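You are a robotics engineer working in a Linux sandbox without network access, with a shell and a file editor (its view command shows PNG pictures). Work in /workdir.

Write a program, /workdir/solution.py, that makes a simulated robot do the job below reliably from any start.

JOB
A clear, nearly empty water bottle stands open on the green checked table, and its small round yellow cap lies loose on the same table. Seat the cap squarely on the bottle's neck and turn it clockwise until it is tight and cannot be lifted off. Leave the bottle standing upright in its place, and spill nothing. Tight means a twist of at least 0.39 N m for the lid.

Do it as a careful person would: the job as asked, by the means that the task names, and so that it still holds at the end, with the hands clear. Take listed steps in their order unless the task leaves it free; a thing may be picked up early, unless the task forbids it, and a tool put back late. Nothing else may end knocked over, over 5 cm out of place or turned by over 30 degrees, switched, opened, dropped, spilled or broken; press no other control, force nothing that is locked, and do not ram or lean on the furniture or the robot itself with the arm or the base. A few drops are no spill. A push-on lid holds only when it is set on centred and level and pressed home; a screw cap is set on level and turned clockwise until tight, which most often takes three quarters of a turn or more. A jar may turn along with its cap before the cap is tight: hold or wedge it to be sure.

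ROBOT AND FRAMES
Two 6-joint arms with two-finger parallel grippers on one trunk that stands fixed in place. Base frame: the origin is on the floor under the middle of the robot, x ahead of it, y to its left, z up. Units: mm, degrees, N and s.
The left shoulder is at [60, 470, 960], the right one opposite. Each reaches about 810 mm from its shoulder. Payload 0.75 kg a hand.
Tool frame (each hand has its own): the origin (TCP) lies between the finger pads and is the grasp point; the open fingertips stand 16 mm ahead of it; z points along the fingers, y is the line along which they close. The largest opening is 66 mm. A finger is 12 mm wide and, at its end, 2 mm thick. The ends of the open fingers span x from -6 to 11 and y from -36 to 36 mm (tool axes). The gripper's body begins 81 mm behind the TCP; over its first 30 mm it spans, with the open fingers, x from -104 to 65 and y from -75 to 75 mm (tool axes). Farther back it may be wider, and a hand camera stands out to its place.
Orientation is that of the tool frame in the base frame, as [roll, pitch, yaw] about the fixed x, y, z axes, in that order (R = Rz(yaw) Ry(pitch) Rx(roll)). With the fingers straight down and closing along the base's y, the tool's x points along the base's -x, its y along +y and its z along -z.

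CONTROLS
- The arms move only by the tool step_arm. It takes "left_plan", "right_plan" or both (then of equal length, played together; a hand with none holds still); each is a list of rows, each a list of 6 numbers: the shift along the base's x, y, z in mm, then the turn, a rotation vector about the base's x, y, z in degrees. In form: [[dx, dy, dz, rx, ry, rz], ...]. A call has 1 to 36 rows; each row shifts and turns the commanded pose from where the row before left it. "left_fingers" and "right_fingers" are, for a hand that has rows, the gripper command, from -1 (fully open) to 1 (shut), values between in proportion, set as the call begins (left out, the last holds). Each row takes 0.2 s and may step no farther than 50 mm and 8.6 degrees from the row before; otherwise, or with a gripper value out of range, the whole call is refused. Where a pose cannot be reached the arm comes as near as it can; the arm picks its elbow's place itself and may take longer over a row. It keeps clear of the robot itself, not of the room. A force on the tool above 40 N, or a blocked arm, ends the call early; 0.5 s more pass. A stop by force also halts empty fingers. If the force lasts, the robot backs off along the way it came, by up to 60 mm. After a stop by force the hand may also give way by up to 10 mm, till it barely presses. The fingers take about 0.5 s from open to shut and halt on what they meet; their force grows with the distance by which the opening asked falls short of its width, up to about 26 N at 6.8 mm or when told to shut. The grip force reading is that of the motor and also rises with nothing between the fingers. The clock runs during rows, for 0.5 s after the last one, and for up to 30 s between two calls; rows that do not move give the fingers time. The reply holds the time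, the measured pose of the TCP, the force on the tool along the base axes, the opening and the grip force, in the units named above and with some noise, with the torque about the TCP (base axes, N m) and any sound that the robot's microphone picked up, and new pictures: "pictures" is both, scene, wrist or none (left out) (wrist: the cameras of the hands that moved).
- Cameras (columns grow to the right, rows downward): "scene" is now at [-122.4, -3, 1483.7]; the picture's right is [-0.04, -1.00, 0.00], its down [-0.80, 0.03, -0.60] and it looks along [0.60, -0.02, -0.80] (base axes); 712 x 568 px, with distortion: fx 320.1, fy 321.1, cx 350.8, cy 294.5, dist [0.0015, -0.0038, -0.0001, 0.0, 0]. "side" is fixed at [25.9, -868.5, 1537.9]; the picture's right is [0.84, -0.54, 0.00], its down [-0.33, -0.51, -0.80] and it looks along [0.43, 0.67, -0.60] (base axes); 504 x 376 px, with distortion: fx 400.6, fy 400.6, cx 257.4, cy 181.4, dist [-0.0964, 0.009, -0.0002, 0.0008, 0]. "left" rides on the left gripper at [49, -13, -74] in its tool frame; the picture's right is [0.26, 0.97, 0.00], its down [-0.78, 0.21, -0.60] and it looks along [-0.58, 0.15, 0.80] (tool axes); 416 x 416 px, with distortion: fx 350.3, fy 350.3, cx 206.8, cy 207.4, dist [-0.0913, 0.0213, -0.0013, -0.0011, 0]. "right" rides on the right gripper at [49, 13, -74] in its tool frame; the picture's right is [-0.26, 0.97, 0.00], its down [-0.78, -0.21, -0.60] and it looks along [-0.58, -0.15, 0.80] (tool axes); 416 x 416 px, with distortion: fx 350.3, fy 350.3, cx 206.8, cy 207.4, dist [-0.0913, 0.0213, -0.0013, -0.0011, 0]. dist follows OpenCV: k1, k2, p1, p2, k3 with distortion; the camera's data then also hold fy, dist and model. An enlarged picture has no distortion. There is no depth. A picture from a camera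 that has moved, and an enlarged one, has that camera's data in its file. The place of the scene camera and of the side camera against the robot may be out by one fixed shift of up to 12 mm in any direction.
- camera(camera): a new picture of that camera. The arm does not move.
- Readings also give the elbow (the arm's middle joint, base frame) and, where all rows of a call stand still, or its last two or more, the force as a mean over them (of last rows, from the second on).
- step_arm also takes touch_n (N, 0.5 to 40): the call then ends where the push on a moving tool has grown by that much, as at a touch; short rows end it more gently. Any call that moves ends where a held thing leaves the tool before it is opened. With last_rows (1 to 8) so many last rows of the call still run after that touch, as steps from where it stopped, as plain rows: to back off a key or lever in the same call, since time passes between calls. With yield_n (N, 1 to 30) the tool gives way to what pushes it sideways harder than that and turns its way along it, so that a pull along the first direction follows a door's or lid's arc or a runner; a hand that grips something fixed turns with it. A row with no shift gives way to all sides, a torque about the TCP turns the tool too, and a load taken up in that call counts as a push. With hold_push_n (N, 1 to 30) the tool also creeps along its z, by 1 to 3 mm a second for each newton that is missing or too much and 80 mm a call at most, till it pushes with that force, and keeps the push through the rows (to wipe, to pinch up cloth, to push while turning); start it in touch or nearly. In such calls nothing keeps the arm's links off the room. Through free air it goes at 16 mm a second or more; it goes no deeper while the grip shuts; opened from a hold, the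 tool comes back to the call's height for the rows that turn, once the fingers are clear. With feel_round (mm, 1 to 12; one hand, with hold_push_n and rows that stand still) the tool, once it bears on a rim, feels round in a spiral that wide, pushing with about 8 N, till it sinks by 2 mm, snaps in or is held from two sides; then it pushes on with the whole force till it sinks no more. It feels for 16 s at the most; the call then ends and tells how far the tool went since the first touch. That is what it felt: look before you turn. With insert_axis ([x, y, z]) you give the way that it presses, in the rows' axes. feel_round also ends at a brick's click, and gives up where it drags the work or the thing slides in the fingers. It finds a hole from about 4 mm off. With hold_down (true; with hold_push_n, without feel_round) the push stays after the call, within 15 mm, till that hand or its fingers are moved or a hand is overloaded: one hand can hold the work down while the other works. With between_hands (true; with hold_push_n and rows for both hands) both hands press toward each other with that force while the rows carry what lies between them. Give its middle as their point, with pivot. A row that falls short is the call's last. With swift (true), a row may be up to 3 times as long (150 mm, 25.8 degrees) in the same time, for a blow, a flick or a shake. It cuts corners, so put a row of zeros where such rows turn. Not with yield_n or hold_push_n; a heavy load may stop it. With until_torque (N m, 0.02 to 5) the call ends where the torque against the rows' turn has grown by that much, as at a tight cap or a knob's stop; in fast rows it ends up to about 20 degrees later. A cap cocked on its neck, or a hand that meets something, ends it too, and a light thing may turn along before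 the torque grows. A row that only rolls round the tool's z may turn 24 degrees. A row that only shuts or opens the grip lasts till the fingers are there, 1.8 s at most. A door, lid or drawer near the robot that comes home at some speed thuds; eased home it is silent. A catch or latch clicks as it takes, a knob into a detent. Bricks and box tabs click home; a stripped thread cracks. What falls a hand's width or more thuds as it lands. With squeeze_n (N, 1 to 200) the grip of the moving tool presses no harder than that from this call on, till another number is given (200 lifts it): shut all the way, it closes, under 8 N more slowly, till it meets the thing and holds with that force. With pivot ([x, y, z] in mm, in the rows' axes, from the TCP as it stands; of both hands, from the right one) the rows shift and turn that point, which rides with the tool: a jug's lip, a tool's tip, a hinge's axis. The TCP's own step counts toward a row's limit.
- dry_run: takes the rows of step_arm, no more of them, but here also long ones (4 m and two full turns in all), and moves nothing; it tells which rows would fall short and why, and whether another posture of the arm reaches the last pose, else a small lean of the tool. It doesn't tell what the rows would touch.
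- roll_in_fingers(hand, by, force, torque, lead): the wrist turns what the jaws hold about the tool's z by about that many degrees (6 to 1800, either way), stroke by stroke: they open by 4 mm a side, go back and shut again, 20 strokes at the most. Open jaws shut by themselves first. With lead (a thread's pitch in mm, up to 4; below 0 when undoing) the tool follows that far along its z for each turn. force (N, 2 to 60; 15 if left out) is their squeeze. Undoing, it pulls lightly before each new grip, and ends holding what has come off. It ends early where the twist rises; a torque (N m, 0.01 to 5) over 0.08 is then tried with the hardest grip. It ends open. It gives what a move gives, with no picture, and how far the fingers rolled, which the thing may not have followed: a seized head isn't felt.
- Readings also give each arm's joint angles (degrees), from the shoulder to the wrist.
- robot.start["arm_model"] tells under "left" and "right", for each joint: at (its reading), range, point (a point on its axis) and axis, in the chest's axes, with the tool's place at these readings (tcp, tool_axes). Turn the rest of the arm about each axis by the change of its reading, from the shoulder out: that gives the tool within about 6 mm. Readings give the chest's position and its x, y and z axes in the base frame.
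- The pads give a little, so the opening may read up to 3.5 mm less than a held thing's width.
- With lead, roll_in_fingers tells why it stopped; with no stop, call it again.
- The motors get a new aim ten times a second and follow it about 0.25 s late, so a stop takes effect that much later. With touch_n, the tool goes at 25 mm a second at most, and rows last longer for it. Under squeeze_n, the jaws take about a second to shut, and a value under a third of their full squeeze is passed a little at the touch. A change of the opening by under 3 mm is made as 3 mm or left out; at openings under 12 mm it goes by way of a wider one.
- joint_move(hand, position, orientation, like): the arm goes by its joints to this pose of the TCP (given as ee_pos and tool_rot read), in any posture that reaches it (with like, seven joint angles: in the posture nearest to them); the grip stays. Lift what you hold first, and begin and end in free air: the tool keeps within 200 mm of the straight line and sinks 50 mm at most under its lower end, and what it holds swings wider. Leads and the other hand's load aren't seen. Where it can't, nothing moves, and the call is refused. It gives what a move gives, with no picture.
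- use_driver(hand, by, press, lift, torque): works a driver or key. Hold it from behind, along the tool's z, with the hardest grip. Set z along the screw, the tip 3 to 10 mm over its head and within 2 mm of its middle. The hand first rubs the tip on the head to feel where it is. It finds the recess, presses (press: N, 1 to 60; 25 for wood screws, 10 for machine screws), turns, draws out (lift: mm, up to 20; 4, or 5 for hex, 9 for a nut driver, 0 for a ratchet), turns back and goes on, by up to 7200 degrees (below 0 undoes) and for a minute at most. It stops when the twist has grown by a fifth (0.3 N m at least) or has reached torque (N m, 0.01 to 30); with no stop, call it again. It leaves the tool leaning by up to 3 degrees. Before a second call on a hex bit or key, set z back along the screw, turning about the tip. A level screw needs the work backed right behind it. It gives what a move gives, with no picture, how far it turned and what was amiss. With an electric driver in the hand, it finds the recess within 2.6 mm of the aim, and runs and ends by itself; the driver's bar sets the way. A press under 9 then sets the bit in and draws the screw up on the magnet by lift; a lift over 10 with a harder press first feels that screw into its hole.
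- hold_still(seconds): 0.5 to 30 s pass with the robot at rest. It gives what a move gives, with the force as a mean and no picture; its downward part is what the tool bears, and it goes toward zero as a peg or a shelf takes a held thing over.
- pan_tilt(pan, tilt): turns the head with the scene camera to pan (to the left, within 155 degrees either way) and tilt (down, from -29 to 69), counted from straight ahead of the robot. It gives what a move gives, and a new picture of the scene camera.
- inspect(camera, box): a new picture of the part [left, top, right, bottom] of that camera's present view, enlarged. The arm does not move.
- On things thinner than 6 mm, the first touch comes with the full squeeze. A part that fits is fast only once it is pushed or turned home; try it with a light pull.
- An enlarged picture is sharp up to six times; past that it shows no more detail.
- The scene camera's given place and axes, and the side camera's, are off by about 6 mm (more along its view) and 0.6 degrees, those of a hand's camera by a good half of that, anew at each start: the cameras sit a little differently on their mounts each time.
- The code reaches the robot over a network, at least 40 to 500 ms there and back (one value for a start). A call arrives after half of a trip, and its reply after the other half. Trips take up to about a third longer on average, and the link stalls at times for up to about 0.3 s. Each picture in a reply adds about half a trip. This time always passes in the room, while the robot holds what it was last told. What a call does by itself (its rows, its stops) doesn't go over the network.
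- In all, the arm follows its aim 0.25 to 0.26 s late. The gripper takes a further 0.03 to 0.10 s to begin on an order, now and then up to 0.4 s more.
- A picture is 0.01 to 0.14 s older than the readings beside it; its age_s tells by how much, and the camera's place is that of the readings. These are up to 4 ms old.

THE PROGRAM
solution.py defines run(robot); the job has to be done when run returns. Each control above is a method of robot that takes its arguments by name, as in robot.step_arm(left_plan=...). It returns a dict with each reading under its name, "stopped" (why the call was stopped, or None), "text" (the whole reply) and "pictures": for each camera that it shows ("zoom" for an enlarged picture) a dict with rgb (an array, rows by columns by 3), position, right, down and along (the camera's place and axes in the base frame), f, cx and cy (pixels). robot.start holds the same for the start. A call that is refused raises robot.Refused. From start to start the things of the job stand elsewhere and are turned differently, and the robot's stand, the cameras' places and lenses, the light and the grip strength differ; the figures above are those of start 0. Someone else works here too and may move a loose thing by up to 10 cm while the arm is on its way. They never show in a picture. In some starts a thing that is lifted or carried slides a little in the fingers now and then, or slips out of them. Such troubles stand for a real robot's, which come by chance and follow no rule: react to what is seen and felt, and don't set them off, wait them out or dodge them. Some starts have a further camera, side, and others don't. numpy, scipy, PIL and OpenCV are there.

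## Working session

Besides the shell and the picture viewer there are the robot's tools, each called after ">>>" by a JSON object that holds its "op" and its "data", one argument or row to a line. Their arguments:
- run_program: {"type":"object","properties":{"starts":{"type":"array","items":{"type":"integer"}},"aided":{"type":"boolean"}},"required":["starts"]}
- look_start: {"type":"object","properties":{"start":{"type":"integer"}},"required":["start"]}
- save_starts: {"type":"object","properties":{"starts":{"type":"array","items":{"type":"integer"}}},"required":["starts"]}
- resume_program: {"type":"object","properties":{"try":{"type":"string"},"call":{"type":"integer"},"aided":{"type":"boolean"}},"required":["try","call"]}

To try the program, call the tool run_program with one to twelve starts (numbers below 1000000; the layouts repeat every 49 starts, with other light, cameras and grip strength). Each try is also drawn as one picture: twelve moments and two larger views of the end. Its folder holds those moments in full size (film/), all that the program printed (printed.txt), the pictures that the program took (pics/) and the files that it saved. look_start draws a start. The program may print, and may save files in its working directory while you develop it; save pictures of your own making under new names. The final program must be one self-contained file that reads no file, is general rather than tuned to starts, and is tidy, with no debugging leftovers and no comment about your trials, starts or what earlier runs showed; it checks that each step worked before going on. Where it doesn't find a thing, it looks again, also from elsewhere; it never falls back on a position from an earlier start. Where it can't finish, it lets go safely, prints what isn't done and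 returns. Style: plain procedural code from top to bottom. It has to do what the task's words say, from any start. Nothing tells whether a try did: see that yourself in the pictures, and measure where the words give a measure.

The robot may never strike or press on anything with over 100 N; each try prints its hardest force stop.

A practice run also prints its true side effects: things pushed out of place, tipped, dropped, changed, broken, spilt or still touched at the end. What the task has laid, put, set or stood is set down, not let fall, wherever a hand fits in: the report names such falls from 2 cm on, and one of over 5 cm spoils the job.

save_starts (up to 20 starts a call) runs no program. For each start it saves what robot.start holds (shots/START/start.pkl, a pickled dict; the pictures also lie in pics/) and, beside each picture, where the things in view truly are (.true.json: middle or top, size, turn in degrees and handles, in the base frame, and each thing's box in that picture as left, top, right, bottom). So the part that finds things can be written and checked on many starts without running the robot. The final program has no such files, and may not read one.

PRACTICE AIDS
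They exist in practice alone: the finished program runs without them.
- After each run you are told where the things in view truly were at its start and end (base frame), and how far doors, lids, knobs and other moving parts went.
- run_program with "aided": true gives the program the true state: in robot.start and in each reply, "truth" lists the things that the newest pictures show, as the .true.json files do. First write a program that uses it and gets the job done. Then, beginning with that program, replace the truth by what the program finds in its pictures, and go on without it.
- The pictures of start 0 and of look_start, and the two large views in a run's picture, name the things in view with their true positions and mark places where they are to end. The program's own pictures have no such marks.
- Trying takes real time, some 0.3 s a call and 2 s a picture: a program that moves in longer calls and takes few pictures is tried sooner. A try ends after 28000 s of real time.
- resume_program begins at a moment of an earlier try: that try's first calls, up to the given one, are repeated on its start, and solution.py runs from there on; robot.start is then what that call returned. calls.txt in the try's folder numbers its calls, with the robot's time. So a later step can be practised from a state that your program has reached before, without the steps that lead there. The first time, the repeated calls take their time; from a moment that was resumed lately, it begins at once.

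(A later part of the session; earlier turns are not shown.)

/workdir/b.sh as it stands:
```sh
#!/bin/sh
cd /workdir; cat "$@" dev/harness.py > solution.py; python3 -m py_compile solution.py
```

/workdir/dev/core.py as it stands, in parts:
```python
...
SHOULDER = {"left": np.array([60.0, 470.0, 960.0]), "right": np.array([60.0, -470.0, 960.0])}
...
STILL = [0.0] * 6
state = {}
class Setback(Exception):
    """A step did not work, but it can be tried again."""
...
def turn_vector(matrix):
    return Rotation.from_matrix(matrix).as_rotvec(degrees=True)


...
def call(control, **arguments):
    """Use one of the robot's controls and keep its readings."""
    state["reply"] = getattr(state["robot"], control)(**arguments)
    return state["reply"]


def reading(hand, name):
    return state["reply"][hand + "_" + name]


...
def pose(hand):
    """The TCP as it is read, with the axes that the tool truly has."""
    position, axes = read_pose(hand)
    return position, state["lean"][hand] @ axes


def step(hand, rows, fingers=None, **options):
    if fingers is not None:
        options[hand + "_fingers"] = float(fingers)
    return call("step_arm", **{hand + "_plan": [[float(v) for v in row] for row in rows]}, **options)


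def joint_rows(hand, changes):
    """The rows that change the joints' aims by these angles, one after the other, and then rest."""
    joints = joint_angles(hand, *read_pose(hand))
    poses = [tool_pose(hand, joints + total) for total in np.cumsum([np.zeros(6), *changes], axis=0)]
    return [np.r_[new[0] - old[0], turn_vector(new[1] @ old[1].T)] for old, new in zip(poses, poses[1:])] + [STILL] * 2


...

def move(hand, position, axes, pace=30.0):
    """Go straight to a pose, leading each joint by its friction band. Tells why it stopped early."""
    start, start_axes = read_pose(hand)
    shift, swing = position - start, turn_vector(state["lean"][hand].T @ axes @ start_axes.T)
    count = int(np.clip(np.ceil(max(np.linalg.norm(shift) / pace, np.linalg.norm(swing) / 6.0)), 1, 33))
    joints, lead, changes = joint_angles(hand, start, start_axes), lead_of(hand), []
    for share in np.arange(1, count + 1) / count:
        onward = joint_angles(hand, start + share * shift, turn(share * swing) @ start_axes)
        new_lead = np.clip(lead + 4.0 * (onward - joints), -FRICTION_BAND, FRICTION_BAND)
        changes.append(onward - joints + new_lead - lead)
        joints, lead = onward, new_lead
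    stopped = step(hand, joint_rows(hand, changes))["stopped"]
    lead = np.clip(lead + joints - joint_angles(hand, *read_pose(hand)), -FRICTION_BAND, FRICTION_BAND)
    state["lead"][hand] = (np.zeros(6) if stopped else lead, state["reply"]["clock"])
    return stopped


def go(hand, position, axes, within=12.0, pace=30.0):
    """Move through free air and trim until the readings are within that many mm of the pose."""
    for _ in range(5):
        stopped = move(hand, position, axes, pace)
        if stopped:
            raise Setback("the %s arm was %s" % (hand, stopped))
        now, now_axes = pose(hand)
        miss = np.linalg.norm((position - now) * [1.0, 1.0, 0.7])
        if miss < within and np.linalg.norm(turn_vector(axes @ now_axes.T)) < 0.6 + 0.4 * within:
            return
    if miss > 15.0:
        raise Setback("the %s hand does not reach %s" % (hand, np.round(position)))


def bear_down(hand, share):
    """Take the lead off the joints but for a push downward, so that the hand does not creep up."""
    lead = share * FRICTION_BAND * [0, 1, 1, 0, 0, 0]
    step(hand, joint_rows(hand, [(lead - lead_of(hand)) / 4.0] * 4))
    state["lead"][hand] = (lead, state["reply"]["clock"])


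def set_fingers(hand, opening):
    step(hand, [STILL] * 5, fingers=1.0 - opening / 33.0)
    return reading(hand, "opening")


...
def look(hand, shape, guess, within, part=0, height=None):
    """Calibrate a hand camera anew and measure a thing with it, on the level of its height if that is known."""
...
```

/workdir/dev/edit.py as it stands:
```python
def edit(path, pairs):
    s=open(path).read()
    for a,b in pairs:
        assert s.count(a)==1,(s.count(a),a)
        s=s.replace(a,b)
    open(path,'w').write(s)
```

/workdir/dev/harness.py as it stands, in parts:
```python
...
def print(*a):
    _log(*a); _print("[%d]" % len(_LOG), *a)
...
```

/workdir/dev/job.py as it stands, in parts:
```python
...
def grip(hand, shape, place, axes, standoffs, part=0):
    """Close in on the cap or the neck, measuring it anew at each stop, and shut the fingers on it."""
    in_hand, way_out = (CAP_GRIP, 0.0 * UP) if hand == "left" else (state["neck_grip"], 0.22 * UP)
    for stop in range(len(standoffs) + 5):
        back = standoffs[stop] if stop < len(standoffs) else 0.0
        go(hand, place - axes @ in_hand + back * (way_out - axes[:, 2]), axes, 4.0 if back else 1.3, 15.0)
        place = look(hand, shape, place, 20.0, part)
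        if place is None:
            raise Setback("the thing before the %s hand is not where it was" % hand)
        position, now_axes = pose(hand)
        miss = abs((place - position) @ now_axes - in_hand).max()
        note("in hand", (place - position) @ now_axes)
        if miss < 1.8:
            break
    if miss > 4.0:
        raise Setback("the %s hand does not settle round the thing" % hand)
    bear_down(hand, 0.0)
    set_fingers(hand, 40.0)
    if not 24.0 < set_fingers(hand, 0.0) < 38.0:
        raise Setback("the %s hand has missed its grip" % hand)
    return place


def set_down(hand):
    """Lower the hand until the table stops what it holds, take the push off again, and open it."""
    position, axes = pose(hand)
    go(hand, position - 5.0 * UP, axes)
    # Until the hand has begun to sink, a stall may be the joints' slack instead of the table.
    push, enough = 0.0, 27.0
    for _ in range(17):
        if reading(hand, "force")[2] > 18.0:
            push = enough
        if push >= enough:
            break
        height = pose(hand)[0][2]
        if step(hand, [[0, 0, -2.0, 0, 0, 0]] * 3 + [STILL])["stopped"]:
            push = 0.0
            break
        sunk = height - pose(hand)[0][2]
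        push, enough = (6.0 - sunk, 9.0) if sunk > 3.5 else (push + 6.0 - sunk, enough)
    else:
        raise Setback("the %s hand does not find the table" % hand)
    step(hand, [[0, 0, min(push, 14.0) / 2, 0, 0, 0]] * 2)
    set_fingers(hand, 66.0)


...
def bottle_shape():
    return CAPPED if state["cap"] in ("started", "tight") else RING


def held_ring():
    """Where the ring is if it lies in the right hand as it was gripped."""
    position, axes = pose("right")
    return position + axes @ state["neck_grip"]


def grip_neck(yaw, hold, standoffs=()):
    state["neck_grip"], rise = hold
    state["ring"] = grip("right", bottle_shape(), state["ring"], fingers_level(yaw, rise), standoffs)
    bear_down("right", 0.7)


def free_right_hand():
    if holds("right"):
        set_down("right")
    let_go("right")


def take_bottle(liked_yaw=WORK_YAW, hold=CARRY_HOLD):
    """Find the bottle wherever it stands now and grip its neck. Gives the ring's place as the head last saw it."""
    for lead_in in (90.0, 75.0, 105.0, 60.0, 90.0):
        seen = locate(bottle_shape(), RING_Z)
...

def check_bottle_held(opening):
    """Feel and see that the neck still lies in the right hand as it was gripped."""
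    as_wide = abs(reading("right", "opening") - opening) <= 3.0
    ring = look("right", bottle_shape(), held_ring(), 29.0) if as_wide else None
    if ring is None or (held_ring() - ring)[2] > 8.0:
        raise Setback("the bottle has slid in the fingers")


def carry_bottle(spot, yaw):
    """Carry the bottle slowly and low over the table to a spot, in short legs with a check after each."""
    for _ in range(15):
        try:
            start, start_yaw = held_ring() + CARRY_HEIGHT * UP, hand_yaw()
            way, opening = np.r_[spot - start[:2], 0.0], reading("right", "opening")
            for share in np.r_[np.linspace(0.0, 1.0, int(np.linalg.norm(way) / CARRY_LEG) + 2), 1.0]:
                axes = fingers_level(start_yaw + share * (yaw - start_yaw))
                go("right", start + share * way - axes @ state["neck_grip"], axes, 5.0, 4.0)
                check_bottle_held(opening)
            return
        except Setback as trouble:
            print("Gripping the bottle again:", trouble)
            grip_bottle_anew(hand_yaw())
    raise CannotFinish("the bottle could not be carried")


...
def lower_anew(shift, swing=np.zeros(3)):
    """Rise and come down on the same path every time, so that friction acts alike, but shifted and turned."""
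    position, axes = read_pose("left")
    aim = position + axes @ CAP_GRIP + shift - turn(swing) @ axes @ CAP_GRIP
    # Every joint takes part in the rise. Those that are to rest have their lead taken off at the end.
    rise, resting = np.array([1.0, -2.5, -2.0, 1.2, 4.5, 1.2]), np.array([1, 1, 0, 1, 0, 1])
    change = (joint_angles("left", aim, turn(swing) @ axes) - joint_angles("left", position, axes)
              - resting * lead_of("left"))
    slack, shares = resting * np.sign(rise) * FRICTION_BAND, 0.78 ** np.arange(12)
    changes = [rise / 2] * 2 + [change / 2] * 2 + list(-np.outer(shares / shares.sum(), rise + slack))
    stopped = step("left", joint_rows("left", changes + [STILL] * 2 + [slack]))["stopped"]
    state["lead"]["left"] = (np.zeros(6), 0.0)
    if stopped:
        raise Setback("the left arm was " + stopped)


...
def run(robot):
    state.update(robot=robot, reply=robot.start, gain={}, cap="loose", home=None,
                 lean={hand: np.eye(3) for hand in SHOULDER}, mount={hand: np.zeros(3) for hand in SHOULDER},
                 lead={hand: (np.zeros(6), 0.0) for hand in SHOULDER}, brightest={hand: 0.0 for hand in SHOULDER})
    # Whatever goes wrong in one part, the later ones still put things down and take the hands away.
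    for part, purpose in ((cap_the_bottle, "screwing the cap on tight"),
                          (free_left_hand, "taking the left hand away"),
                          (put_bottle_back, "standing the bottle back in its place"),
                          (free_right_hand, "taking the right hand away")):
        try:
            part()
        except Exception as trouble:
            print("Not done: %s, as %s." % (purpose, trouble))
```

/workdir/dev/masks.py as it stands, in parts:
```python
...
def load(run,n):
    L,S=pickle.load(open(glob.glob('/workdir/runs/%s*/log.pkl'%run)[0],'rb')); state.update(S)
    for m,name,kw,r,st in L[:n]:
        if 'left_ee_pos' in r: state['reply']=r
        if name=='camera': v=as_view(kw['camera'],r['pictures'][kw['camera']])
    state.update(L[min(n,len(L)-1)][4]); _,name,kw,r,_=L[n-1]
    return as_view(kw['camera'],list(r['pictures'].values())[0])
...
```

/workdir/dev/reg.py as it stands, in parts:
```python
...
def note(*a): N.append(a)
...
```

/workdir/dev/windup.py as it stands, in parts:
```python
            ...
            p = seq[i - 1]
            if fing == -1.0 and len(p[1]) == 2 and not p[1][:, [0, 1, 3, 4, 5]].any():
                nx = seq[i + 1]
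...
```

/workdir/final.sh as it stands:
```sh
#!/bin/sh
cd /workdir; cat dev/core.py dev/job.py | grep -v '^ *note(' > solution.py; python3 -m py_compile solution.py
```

```bash
cd /workdir && cp dev/core.py dev/core_v3.py && cp dev/job.py dev/job_v3.py && python3 - <<'E'
import sys; sys.path.insert(0, "dev")
from edit import edit
edit("dev/core.py", [
('''def step(hand, rows, fingers=None, **options):
    if fingers is not None:
        options[hand + "_fingers"] = float(fingers)
    return call("step_arm", **{hand + "_plan": [[float(v) for v in row] for row in rows]}, **options)
''', '''def step(hand, rows, fingers=None, **options):
    """Play rows with one hand and keep count of the height that it is aimed at. Tells why it stopped early."""
    if fingers is not None:
        options[hand + "_fingers"] = float(fingers)
    stopped = call("step_arm", **{hand + "_plan": [[float(v) for v in row] for row in rows]}, **options)["stopped"]
    state["aim"][hand] = reading(hand, "ee_pos")[2] if stopped else state["aim"][hand] + sum(row[2] for row in rows)
    return stopped
'''),
('''    stopped = step(hand, joint_rows(hand, changes))["stopped"]
''', '''    stopped = step(hand, joint_rows(hand, changes))
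'''),
('''def move(hand, position, axes, pace=30.0):
    """Go straight to a pose, leading each joint by its friction band. Tells why it stopped early."""
''', '''def move(hand, position, axes, within, pace):
    """Go straight through free air, leading each joint by its friction band. Tells whether the hand arrived."""
'''),
('''    state["lead"][hand] = (np.zeros(6) if stopped else lead, state["reply"]["clock"])
    return stopped


def go(hand, position, axes, within=12.0, pace=30.0):
    """Move through free air and trim until the readings are within that many mm of the pose."""
    for _ in range(5):
        stopped = move(hand, position, axes, pace)
        if stopped:
            raise Setback("the %s arm was %s" % (hand, stopped))
        now, now_axes = pose(hand)
        miss = np.linalg.norm((position - now) * [1.0, 1.0, 0.7])
        if miss < within and np.linalg.norm(turn_vector(axes @ now_axes.T)) < 0.6 + 0.4 * within:
            return
    if miss > 15.0:
        raise Setback("the %s hand does not reach %s" % (hand, np.round(position)))
''', '''    state["lead"][hand] = (np.zeros(6) if stopped else lead, state["reply"]["clock"])
    if stopped:
        raise Setback("the %s arm was %s" % (hand, stopped))
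    askew = np.linalg.norm(turn_vector(axes @ pose(hand)[1].T))
    return short_of(hand, position) < within and askew < 0.6 + 0.4 * within


def go(hand, position, axes, within=12.0, pace=30.0):
    """Move and trim until the readings are within that many mm of the pose."""
    for _ in range(5):
        if move(hand, position, axes, within, pace):
            return
    if short_of(hand, position) > 15.0:
        raise Setback("the %s hand does not reach %s" % (hand, np.round(position)))
'''),
('''def move(hand, position, axes, within, pace):''', '''def short_of(hand, position):
    """How far a hand is from a place. Its height counts for less, as the arms hold it less well."""
    return np.linalg.norm((position - pose(hand)[0]) * [1.0, 1.0, 0.7])


def move(hand, position, axes, within, pace):'''),
])
edit("dev/job.py", [
('''    bear_down(hand, 0.0)
    set_fingers(hand, 40.0)
''', '''    bear_down(hand, 0.0)
    state["aim"][hand] = reading(hand, "ee_pos")[2]
    set_fingers(hand, 40.0)
'''),
('''        if step(hand, [[0, 0, -2.0, 0, 0, 0]] * 3 + [STILL])["stopped"]:
''', '''        if step(hand, [[0, 0, -2.0, 0, 0, 0]] * 3 + [STILL]):
'''),
('''    step(hand, [[0, 0, min(push, 14.0) / 2, 0, 0, 0]] * 2)
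    set_fingers(hand, 66.0)
''', '''    relief = max(min(push, 14.0), pose(hand)[0][2] - state["aim"][hand] - 14.0)
    note("relief", hand, round(push), round(relief))
    step(hand, [[0, 0, relief / 4, 0, 0, 0]] * 4)
    set_fingers(hand, 66.0)
'''),
('''        set_down("right")
        state["ring"] = np.r_[held_ring()[:2], state["ring"][2]]
        grip_neck(yaw, hold)
''', '''        set_down("right")
        state["ring"][:2] = held_ring()[:2]
        seen = look("right", bottle_shape(), state["ring"], 29.0)
        if seen is not None:
            state["ring"][:2] = seen[:2]
        grip_neck(yaw, hold)
'''),
('''                go("right", start + share * way - axes @ state["neck_grip"], axes, 5.0, 4.0)
                check_bottle_held(opening)
''', '''                carry_leg(start + share * way - axes @ state["neck_grip"], axes, opening)
'''),
('''def check_bottle_held(opening):
    """Feel and see that the neck still lies in the right hand as it was gripped."""
    as_wide = abs(reading("right", "opening") - opening) <= 3.0
    ring = look("right", bottle_shape(), held_ring(), 29.0) if as_wide else None
    if ring is None or (held_ring() - ring)[2] > 8.0:
        raise Setback("the bottle has slid in the fingers")
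''', '''def carry_leg(position, axes, opening):
    """Take the right hand to a pose. After each move, feel and see that the neck lies in it as it was gripped."""
    for _ in range(5):
        arrived = move("right", position, axes, 5.0, 4.0)
        as_wide = abs(reading("right", "opening") - opening) <= 3.0
        ring = look("right", bottle_shape(), held_ring(), 29.0) if as_wide else None
        if ring is None or (held_ring() - ring)[2] > 8.0:
            raise Setback("the bottle has slid in the fingers")
        if arrived:
            return
    if short_of("right", position) > 15.0:
        raise Setback("the right hand does not get on with the bottle")
'''),
('''in short legs with a check after each."""''', '''in short legs."""'''),
('''    stopped = step("left", joint_rows("left", changes + [STILL] * 2 + [slack]))["stopped"]
''', '''    stopped = step("left", joint_rows("left", changes + [STILL] * 2 + [slack]))
'''),
('''    state.update(robot=robot, reply=robot.start, gain={}, cap="loose", home=None,
''', '''    state.update(robot=robot, reply=robot.start, gain={}, cap="loose", home=None, aim={hand: 0.0 for hand in SHOULDER},
'''),
])
E
grep -n 'step(' dev/core.py dev/job.py | cut -c1-150; grep -n 'move(' dev/core.py dev/job.py | cut -c1-150; ./b.sh dev/core.py dev/job.py; awk 'length>120' dev/core.py dev/job.py | cut -c1-80
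```

```text
dev/core.py:145:def step(hand, rows, fingers=None, **options):
dev/core.py:183:    stopped = step(hand, joint_rows(hand, changes))
dev/core.py:204:    step(hand, joint_rows(hand, [(lead - lead_of(hand)) / 4.0] * 4))
dev/core.py:209:    step(hand, [STILL] * 5, fingers=1.0 - opening / 33.0)
dev/job.py:82:        if step(hand, [[0, 0, -2.0, 0, 0, 0]] * 3 + [STILL]):
dev/job.py:91:    step(hand, [[0, 0, relief / 4, 0, 0, 0]] * 4)
dev/job.py:337:    stopped = step("left", joint_rows("left", changes + [STILL] * 2 + [slack]))
dev/job.py:365:        step("left", [[0, 0, -depth / 10, 0, 0, 0]] * 10 + [STILL] * 2)
dev/job.py:371:    step("left", [[0, 0, descent / 4, 0, 0, 0]] * 4)
dev/job.py:427:    step("left", [row] * count + [STILL] * 2, pivot=(read_pose("left")[1] @ CAP_GRIP).tolist(), **options)
dev/job.py:453:    step("left", [[0, 0, 3.0, 0, 0, 0]] * 7 + [STILL] * 2)
dev/job.py:456:    step("left", [[0, 0, -3.0, 0, 0, 0]] * 7 + [STILL] * 2)
dev/core.py:172:def move(hand, position, axes, within, pace):
dev/core.py:195:        if move(hand, position, axes, within, pace):
dev/job.py:183:        arrived = move("right", position, axes, 5.0, 4.0)
        note("fit", {CAP: "cap", RING: "ring", CAPPED: "capped"}[shape], len(blo
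```

>>> {"op": "run_program", "data": {
  "starts": [590352,401723,491884,999,17,1363,123,1063],
  "aided": true
}}

```text
start 590352: the program ran to its end; ended at 540 s after 488 calls; force stops 0; side effects: none; picture: runs/044_start590352/film.png
truly, at the start (base frame, mm): water bottle middle [586.0, 13.0, 856.0], turned -172.0 degrees; lid middle [500.0, 100.0, 756.0], turned -90.0 degrees; pen button middle [587.0, -117.0, 755.0], slid to -0.0 (shut 0.0, open 5.0)
truly, at the end (base frame, mm): water bottle middle [587.0, 18.0, 856.0], turned 180.0 degrees
truly, parts that move: pen button slides from 0 (shut) to 5 (open) mm: -0 at the start, -0 to -0 on the way, -0 at the end; printer power button slides from 0 (shut) to 2 (open) mm: -0 at the start, -0 to -0 on the way, -0 at the end; printer test button slides from 0 (shut) to 2 (open) mm: -0 at the start, -0 to -0 on the way, -0 at the end; printer feed button slides from 0 (shut) to 2 (open) mm: -0 at the start, -0 to -0 on the way, -0 at the end; printer lid turns from 0 (shut) to 112 (open) degrees: 0.3 at the start, 0.3 to 0.3 on the way, 0.3 at the end; lid release button slides from 0 (shut) to 3 (open) mm: -0 at the start, -0 to -0 on the way, -0 at the end; dispenser roller turns from 0 (shut) to 360 (open) degrees: 0 at the start, 0 to 0 on the way, 0 at the end; dispenser roller turns from 0 (shut) to 360 (open) degrees: 0 at the start, 0 to 0 on the way, 0 at the end
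[45] Gripping the bottle again: the bottle has slid in the fingers
[75] Gripping the bottle again: the bottle has slid in the fingers
[200] Gripping the bottle again: the bottle has slid in the fingers
[231] Gripping the bottle again: the bottle has slid in the fingers
[257] Gripping the bottle again: the bottle has slid in the fingers
[274] Gripping the bottle again: the bottle has slid in the fingers
[409] The cap is tight, with 0.59 N m.
[486] The bottle stands in its place, within 6 mm.

start 401723: the program ran to its end; ended at 545 s after 437 calls; force stops 0; side effects: none; picture: runs/044_start401723/film.png
truly, at the start (base frame, mm): water bottle middle [477.0, -77.0, 856.0], turned -81.0 degrees; lid middle [450.0, 50.0, 756.0], turned -90.0 degrees; pen button middle [537.0, -167.0, 755.0], slid to -0.0 (shut 0.0, open 5.0)
truly, at the end (base frame, mm): water bottle middle [478.0, -74.0, 856.0], turned -89.0 degrees; lid middle [478.0, -74.0, 960.0], turned 48.0 degrees; notebook leaf middle [654.0, -422.0, 750.0], its own corners [[561.0, -357.0, 750.0], [561.0, -487.0, 750.0], [746.0, -487.0, 752.0], [746.0, -357.0, 752.0]], 100% lying open; pen button middle [537.0, -167.0, 755.0], slid to -0.0 (shut 0.0, open 5.0); packing tape roll middle [627.0, 452.0, 776.0], turned -38.0 degrees
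truly, parts that move: pen button slides from 0 (shut) to 5 (open) mm: -0 at the start, -0 to -0 on the way, -0 at the end; printer power button slides from 0 (shut) to 2 (open) mm: -0 at the start, -0 to -0 on the way, -0 at the end; printer test button slides from 0 (shut) to 2 (open) mm: -0 at the start, -0 to -0 on the way, -0 at the end; printer feed button slides from 0 (shut) to 2 (open) mm: -0 at the start, -0 to -0 on the way, -0 at the end; printer lid turns from 0 (shut) to 112 (open) degrees: 0.3 at the start, 0.3 to 0.3 on the way, 0.3 at the end; lid release button slides from 0 (shut) to 3 (open) mm: -0 at the start, -0 to -0 on the way, -0 at the end; dispenser roller turns from 0 (shut) to 360 (open) degrees: 0 at the start, 0 to 0 on the way, 0 at the end; dispenser roller turns from 0 (shut) to 360 (open) degrees: 0 at the start, 0 to 0 on the way, 0 at the end
[38] Gripping the bottle again: the bottle has slid in the fingers
[125] Gripping the bottle again: the bottle has slid in the fingers
[148] Gripping the bottle again: the bottle has slid in the fingers
[333] The cap is tight, with 0.55 N m.
[435] The bottle stands in its place, within 4 mm.

start 491884: the program ran to its end; ended at 474 s after 324 calls; force stops 0; side effects: none; picture: runs/044_start491884/film.png
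truly, at the start (base frame, mm): water bottle middle [393.0, -57.0, 856.0], turned 4.0 degrees; lid middle [400.0, 150.0, 756.0], turned -90.0 degrees; full paper roll middle [618.0, 183.0, 778.0], turned 60.0 degrees; ballpoint pen middle [554.0, -48.0, 755.0], turned -73.0 degrees; printer feed button middle [648.0, 63.0, 796.0], slid to -0.0 (shut 0.0, open 2.0)
truly, at the end (base frame, mm): water bottle middle [393.0, -57.0, 856.0], turned 10.0 degrees; lid middle [393.0, -57.0, 960.0], turned 61.0 degrees; notebook leaf middle [604.0, -322.0, 750.0], its own corners [[511.0, -257.0, 750.0], [511.0, -387.0, 750.0], [696.0, -387.0, 752.0], [696.0, -257.0, 752.0]], 100% lying open; packing tape roll middle [594.0, 421.0, 776.0], turned -34.0 degrees; packing tape roll middle [577.0, 552.0, 776.0], turned -38.0 degrees; tape dispenser middle [627.0, 404.0, 783.0], turned -34.0 degrees; tape dispenser middle [609.0, 533.0, 783.0], turned -38.0 degrees
truly, parts that move: printer feed button slides from 0 (shut) to 2 (open) mm: -0 at the start, -0 to -0 on the way, -0 at the end; printer power button slides from 0 (shut) to 2 (open) mm: -0 at the start, -0 to -0 on the way, -0 at the end; printer test button slides from 0 (shut) to 2 (open) mm: -0 at the start, -0 to -0 on the way, -0 at the end; pen button slides from 0 (shut) to 5 (open) mm: -0 at the start, -0 to -0 on the way, -0 at the end; printer lid turns from 0 (shut) to 112 (open) degrees: 0.3 at the start, 0.3 to 0.3 on the way, 0.3 at the end; lid release button slides from 0 (shut) to 3 (open) mm: -0 at the start, -0 to -0 on the way, -0 at the end; dispenser roller turns from 0 (shut) to 360 (open) degrees: 0 at the start, 0 to 0 on the way, 0 at the end; dispenser roller turns from 0 (shut) to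 360 (open) degrees: 0 at the start, 0 to 0 on the way, 0 at the end
[184] The cap is tight, with 0.55 N m.
[234] Gripping the bottle again: the bottle has slid in the fingers
[276] Gripping the bottle again: the bottle has slid in the fingers
[322] The bottle stands in its place, within 1 mm.

start 999: the program ran to its end; ended at 502 s after 427 calls; force stops 0; side effects: none; picture: runs/044_start999/film.png
truly, at the start (base frame, mm): water bottle middle [553.0, -45.0, 856.0], turned 118.0 degrees; lid middle [400.0, 50.0, 756.0], turned -90.0 degrees; pen button middle [487.0, -167.0, 755.0], slid to -0.0 (shut 0.0, open 5.0); ballpoint pen middle [554.0, -148.0, 755.0], turned -73.0 degrees; full paper roll middle [618.0, 83.0, 778.0], turned 60.0 degrees; packing tape roll middle [594.0, 321.0, 776.0], turned -34.0 degrees; tape dispenser middle [627.0, 304.0, 783.0], turned -34.0 degrees
truly, at the end (base frame, mm): water bottle middle [552.0, -46.0, 856.0], turned 120.0 degrees; notebook leaf middle [604.0, -422.0, 750.0], its own corners [[511.0, -357.0, 750.0], [511.0, -487.0, 750.0], [696.0, -487.0, 752.0], [696.0, -357.0, 752.0]], 100% lying open; lid middle [552.0, -46.0, 960.0], turned 42.0 degrees; packing tape roll middle [577.0, 452.0, 776.0], turned -38.0 degrees; tape dispenser middle [609.0, 433.0, 783.0], turned -38.0 degrees; pen button middle [487.0, -167.0, 755.0], slid to -0.0 (shut 0.0, open 5.0); packing tape roll middle [594.0, 321.0, 776.0], turned -34.0 degrees; ballpoint pen middle [554.0, -148.0, 755.0], turned -73.0 degrees
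truly, parts that move: pen button slides from 0 (shut) to 5 (open) mm: -0 at the start, -0 to -0 on the way, -0 at the end; dispenser roller turns from 0 (shut) to 360 (open) degrees: 0 at the start, 0 to 0 on the way, 0 at the end; printer power button slides from 0 (shut) to 2 (open) mm: -0 at the start, -0 to -0 on the way, -0 at the end; printer lid turns from 0 (shut) to 112 (open) degrees: 0.3 at the start, 0.3 to 0.3 on the way, 0.3 at the end; lid release button slides from 0 (shut) to 3 (open) mm: -0 at the start, -0 to -0 on the way, -0 at the end; printer test button slides from 0 (shut) to 2 (open) mm: -0 at the start, -0 to -0 on the way, -0 at the end; printer feed button slides from 0 (shut) to 2 (open) mm: -0 at the start, -0 to -0 on the way, -0 at the end; dispenser roller turns from 0 (shut) to 360 (open) degrees: 0 at the start, 0 to 0 on the way, 0 at the end
[66] Gripping the bottle again: the bottle has slid in the fingers
[166] Gripping the bottle again: the bottle has slid in the fingers
[309] The cap is tight, with 0.55 N m.
[370] Gripping the bottle again: the bottle has slid in the fingers
[425] The bottle stands in its place, within 2 mm.

start 17: the program ran to its end; ended at 548 s after 375 calls; force stops 0; side effects: none; picture: runs/044_start17/film.png
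truly, at the start (base frame, mm): water bottle middle [492.0, -184.0, 856.0], turned -54.0 degrees; lid middle [450.0, 100.0, 756.0], turned -90.0 degrees
truly, at the end (base frame, mm): water bottle middle [500.0, -181.0, 856.0], turned -60.0 degrees; lid middle [500.0, -181.0, 960.0], turned 44.0 degrees; notebook leaf middle [654.0, -371.0, 750.0], its own corners [[562.0, -307.0, 750.0], [562.0, -437.0, 750.0], [746.0, -436.0, 752.0], [746.0, -306.0, 752.0]], 100% lying open
truly, parts that move: pen button slides from 0 (shut) to 5 (open) mm: -0 at the start, -0 to -0 on the way, -0 at the end; printer power button slides from 0 (shut) to 2 (open) mm: -0 at the start, -0 to -0 on the way, -0 at the end; printer test button slides from 0 (shut) to 2 (open) mm: -0 at the start, -0 to -0 on the way, -0 at the end; printer feed button slides from 0 (shut) to 2 (open) mm: -0 at the start, -0 to -0 on the way, -0 at the end; printer lid turns from 0 (shut) to 112 (open) degrees: 0.3 at the start, 0.3 to 0.3 on the way, 0.3 at the end; lid release button slides from 0 (shut) to 3 (open) mm: -0 at the start, -0 to -0 on the way, -0 at the end; dispenser roller turns from 0 (shut) to 360 (open) degrees: 0 at the start, 0 to 0 on the way, 0 at the end; dispenser roller turns from 0 (shut) to 360 (open) degrees: 0 at the start, 0 to 0 on the way, 0 at the end
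[103] Gripping the bottle again: the bottle has slid in the fingers
[242] The cap is tight, with 0.54 N m.
[273] Gripping the bottle again: the bottle has slid in the fingers
[373] The bottle stands in its place, within 9 mm.

start 1363: the program ran to its end; ended at 504 s after 454 calls; force stops 0; side effects: none; picture: runs/044_start1363/film.png
truly, at the start (base frame, mm): water bottle middle [559.0, 98.0, 856.0], turned -136.0 degrees; lid middle [450.0, 150.0, 756.0], turned -90.0 degrees; pen button middle [537.0, -67.0, 755.0], slid to -0.0 (shut 0.0, open 5.0); full paper roll middle [668.0, 183.0, 778.0], turned 60.0 degrees; ballpoint pen middle [604.0, -48.0, 755.0], turned -73.0 degrees
truly, at the end (base frame, mm): water bottle middle [557.0, 103.0, 856.0], turned -127.0 degrees; lid middle [557.0, 103.0, 960.0], turned 46.0 degrees; notebook leaf middle [654.0, -322.0, 750.0], its own corners [[561.0, -257.0, 750.0], [561.0, -387.0, 750.0], [746.0, -387.0, 752.0], [746.0, -257.0, 752.0]], 100% lying open
truly, parts that move: pen button slides from 0 (shut) to 5 (open) mm: -0 at the start, -0 to -0 on the way, -0 at the end; printer power button slides from 0 (shut) to 2 (open) mm: -0 at the start, -0 to -0 on the way, -0 at the end; printer test button slides from 0 (shut) to 2 (open) mm: -0 at the start, -0 to -0 on the way, -0 at the end; printer feed button slides from 0 (shut) to 2 (open) mm: -0 at the start, -0 to -0 on the way, -0 at the end; printer lid turns from 0 (shut) to 112 (open) degrees: 0.3 at the start, 0.3 to 0.3 on the way, 0.3 at the end; lid release button slides from 0 (shut) to 3 (open) mm: -0 at the start, -0 to -0 on the way, -0 at the end; dispenser roller turns from 0 (shut) to 360 (open) degrees: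 0 at the start, 0 to 0 on the way, 0 at the end; dispenser roller turns from 0 (shut) to 360 (open) degrees: 0 at the start, 0 to 0 on the way, 0 at the end
[150] Gripping the bottle again: the bottle has slid in the fingers
[299] The cap is tight, with 0.58 N m.
[346] Gripping the bottle again: the bottle has slid in the fingers
[378] Gripping the bottle again: the bottle has slid in the fingers
[403] Gripping the bottle again: the bottle has slid in the fingers
[452] The bottle stands in its place, within 6 mm.

start 123: the program ran to its end; ended at 396 s after 377 calls; force stops 0; side effects: none; picture: runs/044_start123/film.png
truly, at the start (base frame, mm): water bottle middle [590.0, -33.0, 856.0], turned -175.0 degrees; lid middle [450.0, 50.0, 756.0], turned -90.0 degrees; pen button middle [537.0, -167.0, 755.0], slid to -0.0 (shut 0.0, open 5.0); ballpoint pen middle [604.0, -148.0, 755.0], turned -73.0 degrees
truly, at the end (base frame, mm): water bottle middle [595.0, -34.0, 856.0], turned 179.0 degrees; pen button middle [537.0, -167.0, 755.0], slid to -0.0 (shut 0.0, open 5.0); notebook leaf middle [654.0, -421.0, 750.0], its own corners [[562.0, -357.0, 750.0], [562.0, -487.0, 750.0], [746.0, -486.0, 752.0], [746.0, -356.0, 752.0]], 100% lying open; lid middle [595.0, -34.0, 960.0], turned 45.0 degrees; ballpoint pen middle [604.0, -148.0, 755.0], turned -73.0 degrees; packing tape roll middle [627.0, 452.0, 776.0], turned -38.0 degrees
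truly, parts that move: pen button slides from 0 (shut) to 5 (open) mm: -0 at the start, -0 to -0 on the way, -0 at the end; printer power button slides from 0 (shut) to 2 (open) mm: -0 at the start, -0 to -0 on the way, -0 at the end; printer test button slides from 0 (shut) to 2 (open) mm: -0 at the start, -0 to -0 on the way, -0 at the end; printer feed button slides from 0 (shut) to 2 (open) mm: -0 at the start, -0 to -0 on the way, -0 at the end; printer lid turns from 0 (shut) to 112 (open) degrees: 0.3 at the start, 0.3 to 0.3 on the way, 0.3 at the end; lid release button slides from 0 (shut) to 3 (open) mm: -0 at the start, -0 to -0 on the way, -0 at the end; dispenser roller turns from 0 (shut) to 360 (open) degrees: 0 at the start, 0 to 0 on the way, 0 at the end; dispenser roller turns from 0 (shut) to 360 (open) degrees: 0 at the start, 0 to 0 on the way, 0 at the end
[293] The cap is tight, with 0.57 N m.
[375] The bottle stands in its place, within 6 mm.

start 1063: the program ran to its end; ended at 530 s after 447 calls; force stops 0; side effects: none; picture: runs/044_start1063/film.png
truly, at the start (base frame, mm): water bottle middle [338.0, -91.0, 856.0], turned 15.0 degrees; lid middle [400.0, 50.0, 756.0], turned -90.0 degrees; pen button middle [487.0, -167.0, 755.0], slid to -0.0 (shut 0.0, open 5.0)
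truly, at the end (base frame, mm): water bottle middle [335.0, -88.0, 856.0], turned 20.0 degrees; lid middle [335.0, -88.0, 960.0], turned 63.0 degrees; notebook leaf middle [604.0, -421.0, 750.0], its own corners [[512.0, -357.0, 750.0], [512.0, -487.0, 750.0], [696.0, -486.0, 752.0], [696.0, -356.0, 752.0]], 100% lying open; packing tape roll middle [577.0, 452.0, 776.0], turned -38.0 degrees; pen button middle [487.0, -167.0, 755.0], slid to -0.0 (shut 0.0, open 5.0); tape dispenser middle [609.0, 433.0, 783.0], turned -38.0 degrees; packing tape roll middle [594.0, 321.0, 776.0], turned -34.0 degrees; ballpoint pen middle [554.0, -148.0, 755.0], turned -73.0 degrees
truly, parts that move: pen button slides from 0 (shut) to 5 (open) mm: -0 at the start, -0 to -0 on the way, -0 at the end; dispenser roller turns from 0 (shut) to 360 (open) degrees: 0 at the start, 0 to 0 on the way, 0 at the end; printer power button slides from 0 (shut) to 2 (open) mm: -0 at the start, -0 to -0 on the way, -0 at the end; printer test button slides from 0 (shut) to 2 (open) mm: -0 at the start, -0 to -0 on the way, -0 at the end; printer feed button slides from 0 (shut) to 2 (open) mm: -0 at the start, -0 to -0 on the way, -0 at the end; printer lid turns from 0 (shut) to 112 (open) degrees: 0.3 at the start, 0.3 to 0.3 on the way, 0.3 at the end; lid release button slides from 0 (shut) to 3 (open) mm: -0 at the start, -0 to -0 on the way, -0 at the end; dispenser roller turns from 0 (shut) to 360 (open) degrees: 0 at the start, 0 to 0 on the way, 0 at the end
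[40] Gripping the bottle again: the bottle has slid in the fingers
[76] Gripping the bottle again: the bottle has slid in the fingers
[146] Gripping the bottle again: the bottle has slid in the fingers
[182] Gripping the bottle again: the bottle has slid in the fingers
[324] The cap is tight, with 0.51 N m.
[355] Gripping the bottle again: the bottle has slid in the fingers
[445] The bottle stands in its place, within 5 mm.
```

```bash
cd /workdir && python3 dev/sum.py 044 | cut -c1-200; grep -h "relief" runs/044*/full.txt | sort | uniq -c | sort -k5 -n | tail -32 | tr '\n' ';' | sed 's/  */ /g'; echo; sed -i 's/len(p\[1\]) == 2 and/len(p[1]) in (2, 4) and/' dev/windup.py; python3 dev/windup.py 044 | cut -c1-150 | sed -n '1,16p;29,40p'; python3 - <<'E'
import pickle, glob, numpy as np
for d in sorted(glob.glob("/workdir/runs/044*")):
    log, st = pickle.load(open(d + "/log.pkl", "rb"))
    t = [(th["tilt"], n) for n, name, kw, r, s in log for th in (r.get("truth") or []) if th["name"] == "water bottle" and th.get("tilt") is not None]
    h = [(th["centre"][2] - 856, n) for n, name, kw, r, s in log for th in (r.get("truth") or []) if th["name"] == "water bottle"]
    f = max((r["right_force"][2], n) for n, name, kw, r, s in log if "right_force" in r)
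    print(d[-14:], "tilt", sorted(t)[-1], "height", max(h), "Fz", f)
E
```

```text
044_start1063 grip [31.8, 31.7] skew [-20.   7.] tilt 3 lift 29.0  
    (-2.2,2.2,30,t1,s0.9) (-2.3,3.7,26,t0,s1.0) (-1.2,1.6,25,t0,s1.0) (0.6,0.9,24,t1,s1.0) (-0.2,1.1,23,t1,s0.9) S0.9 T55 T110 T164 T220 T259 .09 .41 .52 .51 .51 .41 .4 P13/8/3
044_start123 grip [33.7, 33.7] skew [  1. -13.] tilt 3 lift 30.0  
    (-1.3,1.1,27,t-1,s0.8) (0.1,1.1,26,t-1,s0.8) S2.4 S0.1 T56 T111 T165 T220 T257 -.08 .44 .51 .53 .56 .51 .59 P14/13/0
044_start1363 grip [33.0, 32.9] skew [-13.  14.] tilt 5 lift 29.0  
    (-1.2,0.7,27,t-0,s0.9) (-0.6,0.1,24,t0,s0.9) (-0.1,1.0,26,t0,s0.9) S0.8 T55 T110 T164 T220 T256 .2 .53 .56 .51 .43 .52 .6 P11/11/0
044_start17 grip [31.8, 31.9] skew [ 3. -3.] tilt 5 lift 33.0  
    (-3.6,1.8,30,t1,s0.8) (-2.9,1.4,26,t1,s0.8) (-1.2,2.2,24,t1,s0.8) (-1.1,0.5,25,t1,s0.8) (-0.8,0.3,24,t1,s0.8) (-0.5,0.7,23,t1,s0.8) S1.6 T55 T110 T165 T220 T259 .11 .43 .5 .48 .57 P13/13/0
044_start401723 grip [32.7, 33.2] skew [ 8. -4.] tilt 2 lift 29.0  
    (-1.3,1.6,31,t1,s0.8) (-2.6,2.0,23,t1,s0.9) (-0.1,-0.3,26,t1,s0.8) (-1.4,1.3,25,t1,s0.8) (0.6,1.6,25,t1,s0.9) (-0.0,1.9,25,t1,s0.6) (-2.3,1.4,26,t1,s0.8) (0.8,-0.3,23,t1,s0.8) (-0.8,1.1,24,t1,s0.9
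044_start491884 grip [33.7, 33.7] skew [-13.   4.] tilt 4 lift 26.0  
    (1.1,2.4,30,t-0,s0.7) (1.4,2.9,25,t-0,s0.7) (0.6,1.4,25,t-0,s0.7) (-0.5,0.4,23,t-0,s0.8) S0.9 T55 T110 T164 T220 T256 -.1 .39 .49 .53 .57 P12/12/-0
044_start590352 grip [33.7, 34.2] skew [ 6. -3.] tilt 4 lift 28.0  
    (-1.3,2.5,28,t1,s0.9) (-1.3,2.4,26,t1,s0.9) (0.8,0.9,26,t0,s0.9) (-0.7,0.9,23,t1,s0.9) S-0.5 T55 T110 T165 T219 T253 .18 .38 .52 .54 .64 P12/8/3
044_start999 grip [33.8, 33.6] skew [-21.  13.] tilt 3 lift 28.0  
    (0.1,2.8,29,t2,s0.6) (0.3,1.6,27,t1,s0.8) (-1.0,0.9,24,t1,s0.8) (-0.9,0.8,24,t1,s0.8) S2.4 S-0.1 T55 T110 T165 T220 T255 .11 .45 .51 .6 P14/13/0
 4 relief right 9 9; 4 relief right 10 10; 4 relief right 11 11; 1 relief right 11 12; 7 relief right 12 12; 2 relief right 13 13; 1 relief right 31 14; 2 relief right 15 14; 3 relief right 14 14; 6 relief right 27 14; 1 relief right 12 15; 1 relief right 29 15; 1 relief right 27 16; 2 relief right 27 17; 1 relief right 10 18; 1 relief right 27 18; 1 relief right 27 20; 1 relief right 9 20; 1 relief right 29 22; 1 relief right 9 22; 1 relief right 31 24; 1 relief right 27 34; 1 relief right 27 36; 1 relief right 30 36; 1 relief right 27 40; 1 relief right 31 43; 1 relief right 27 44; 1 relief right 31 44; 1 relief right 27 46; 1 relief right 27 52;
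cols: backoff off Fpush Fback Fopen drop_open z opening
0 [  9.  -14.7   7.5 -10.3  -9.4  -6.5 891.   20. ]
5 [  9.3 -14.2   8.1  -8.5  -5.8  -4.4 900.8  20.9]
25 [ 11.9 -13.6   9.9  -2.3  -1.2  -2.9 933.7  25. ]
50 [ 14.  -11.5  14.4   0.6   0.3  -0.2 938.8  28.1]
75 [ 19.2  -6.8  18.9   2.7   1.    0.1 946.4  29.5]
95 [ 44.    0.5  22.5   5.    2.5   0.2 956.3  52.8]
100 [ 52.3   8.4  24.    6.3   3.5   0.4 960.3  57.4]
044_start491884 283 [ 18.3 -14.7  21.7   2.7  -0.1  -6.2 937.9  27.3] 
044_start123 102 [ 22.5 -14.6  21.2 -10.2  -8.   -0.2 948.   28.3] 
044_start590352 83 [ 15.2 -14.   14.5   3.    0.3   0.2 960.3  22. ] 
044_start17 111 [ 23.9 -13.9  17.9   2.6   1.1   0.1 947.4  22.8] 
044_start401723 427 [ 18.1 -13.8  12.2  -4.6  -4.5  -1.4 942.1  27.9] 
044_start1063 335 [ 36.2 -13.8  16.9  -6.2  -0.2   0.  891.   57.4] 
044_start590352 206 [ 15.6 -13.7  21.2   4.3   1.9   0.3 958.1  21. ] 
044_start590352 420 [ 40.5 -13.5  18.3  -7.8  -1.6  -0.1 904.6  52. ] 
short: 0
-15 -10 30 Fback -1.6 4.9 drop -1.1 -6.2
-10 -5 15 Fback 1.9 1.9 drop -1.7 -6.5
-5 0 7 Fback 0.6 1.9 drop -1.3 -4.6
0 10 3 Fback 0.8 0.3 drop -3.0 -4.3
/044_start1063 tilt (3, 409) height (29.0, 409) Fz (23.9, 150)
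s/044_start123 tilt (3, 186) height (30.0, 192) Fz (21.2, 100)
/044_start1363 tilt (5, 346) height (29.0, 336) Fz (20.2, 308)
ns/044_start17 tilt (5, 303) height (33.0, 132) Fz (17.9, 251)
44_start401723 tilt (2, 425) height (29.0, 213) Fz (24.0, 129)
44_start491884 tilt (4, 277) height (26.0, 269) Fz (21.7, 281)
44_start590352 tilt (4, 456) height (28.0, 450) Fz (22.5, 236)
s/044_start999 tilt (3, 70) height (28.0, 53) Fz (19.9, 318)
```

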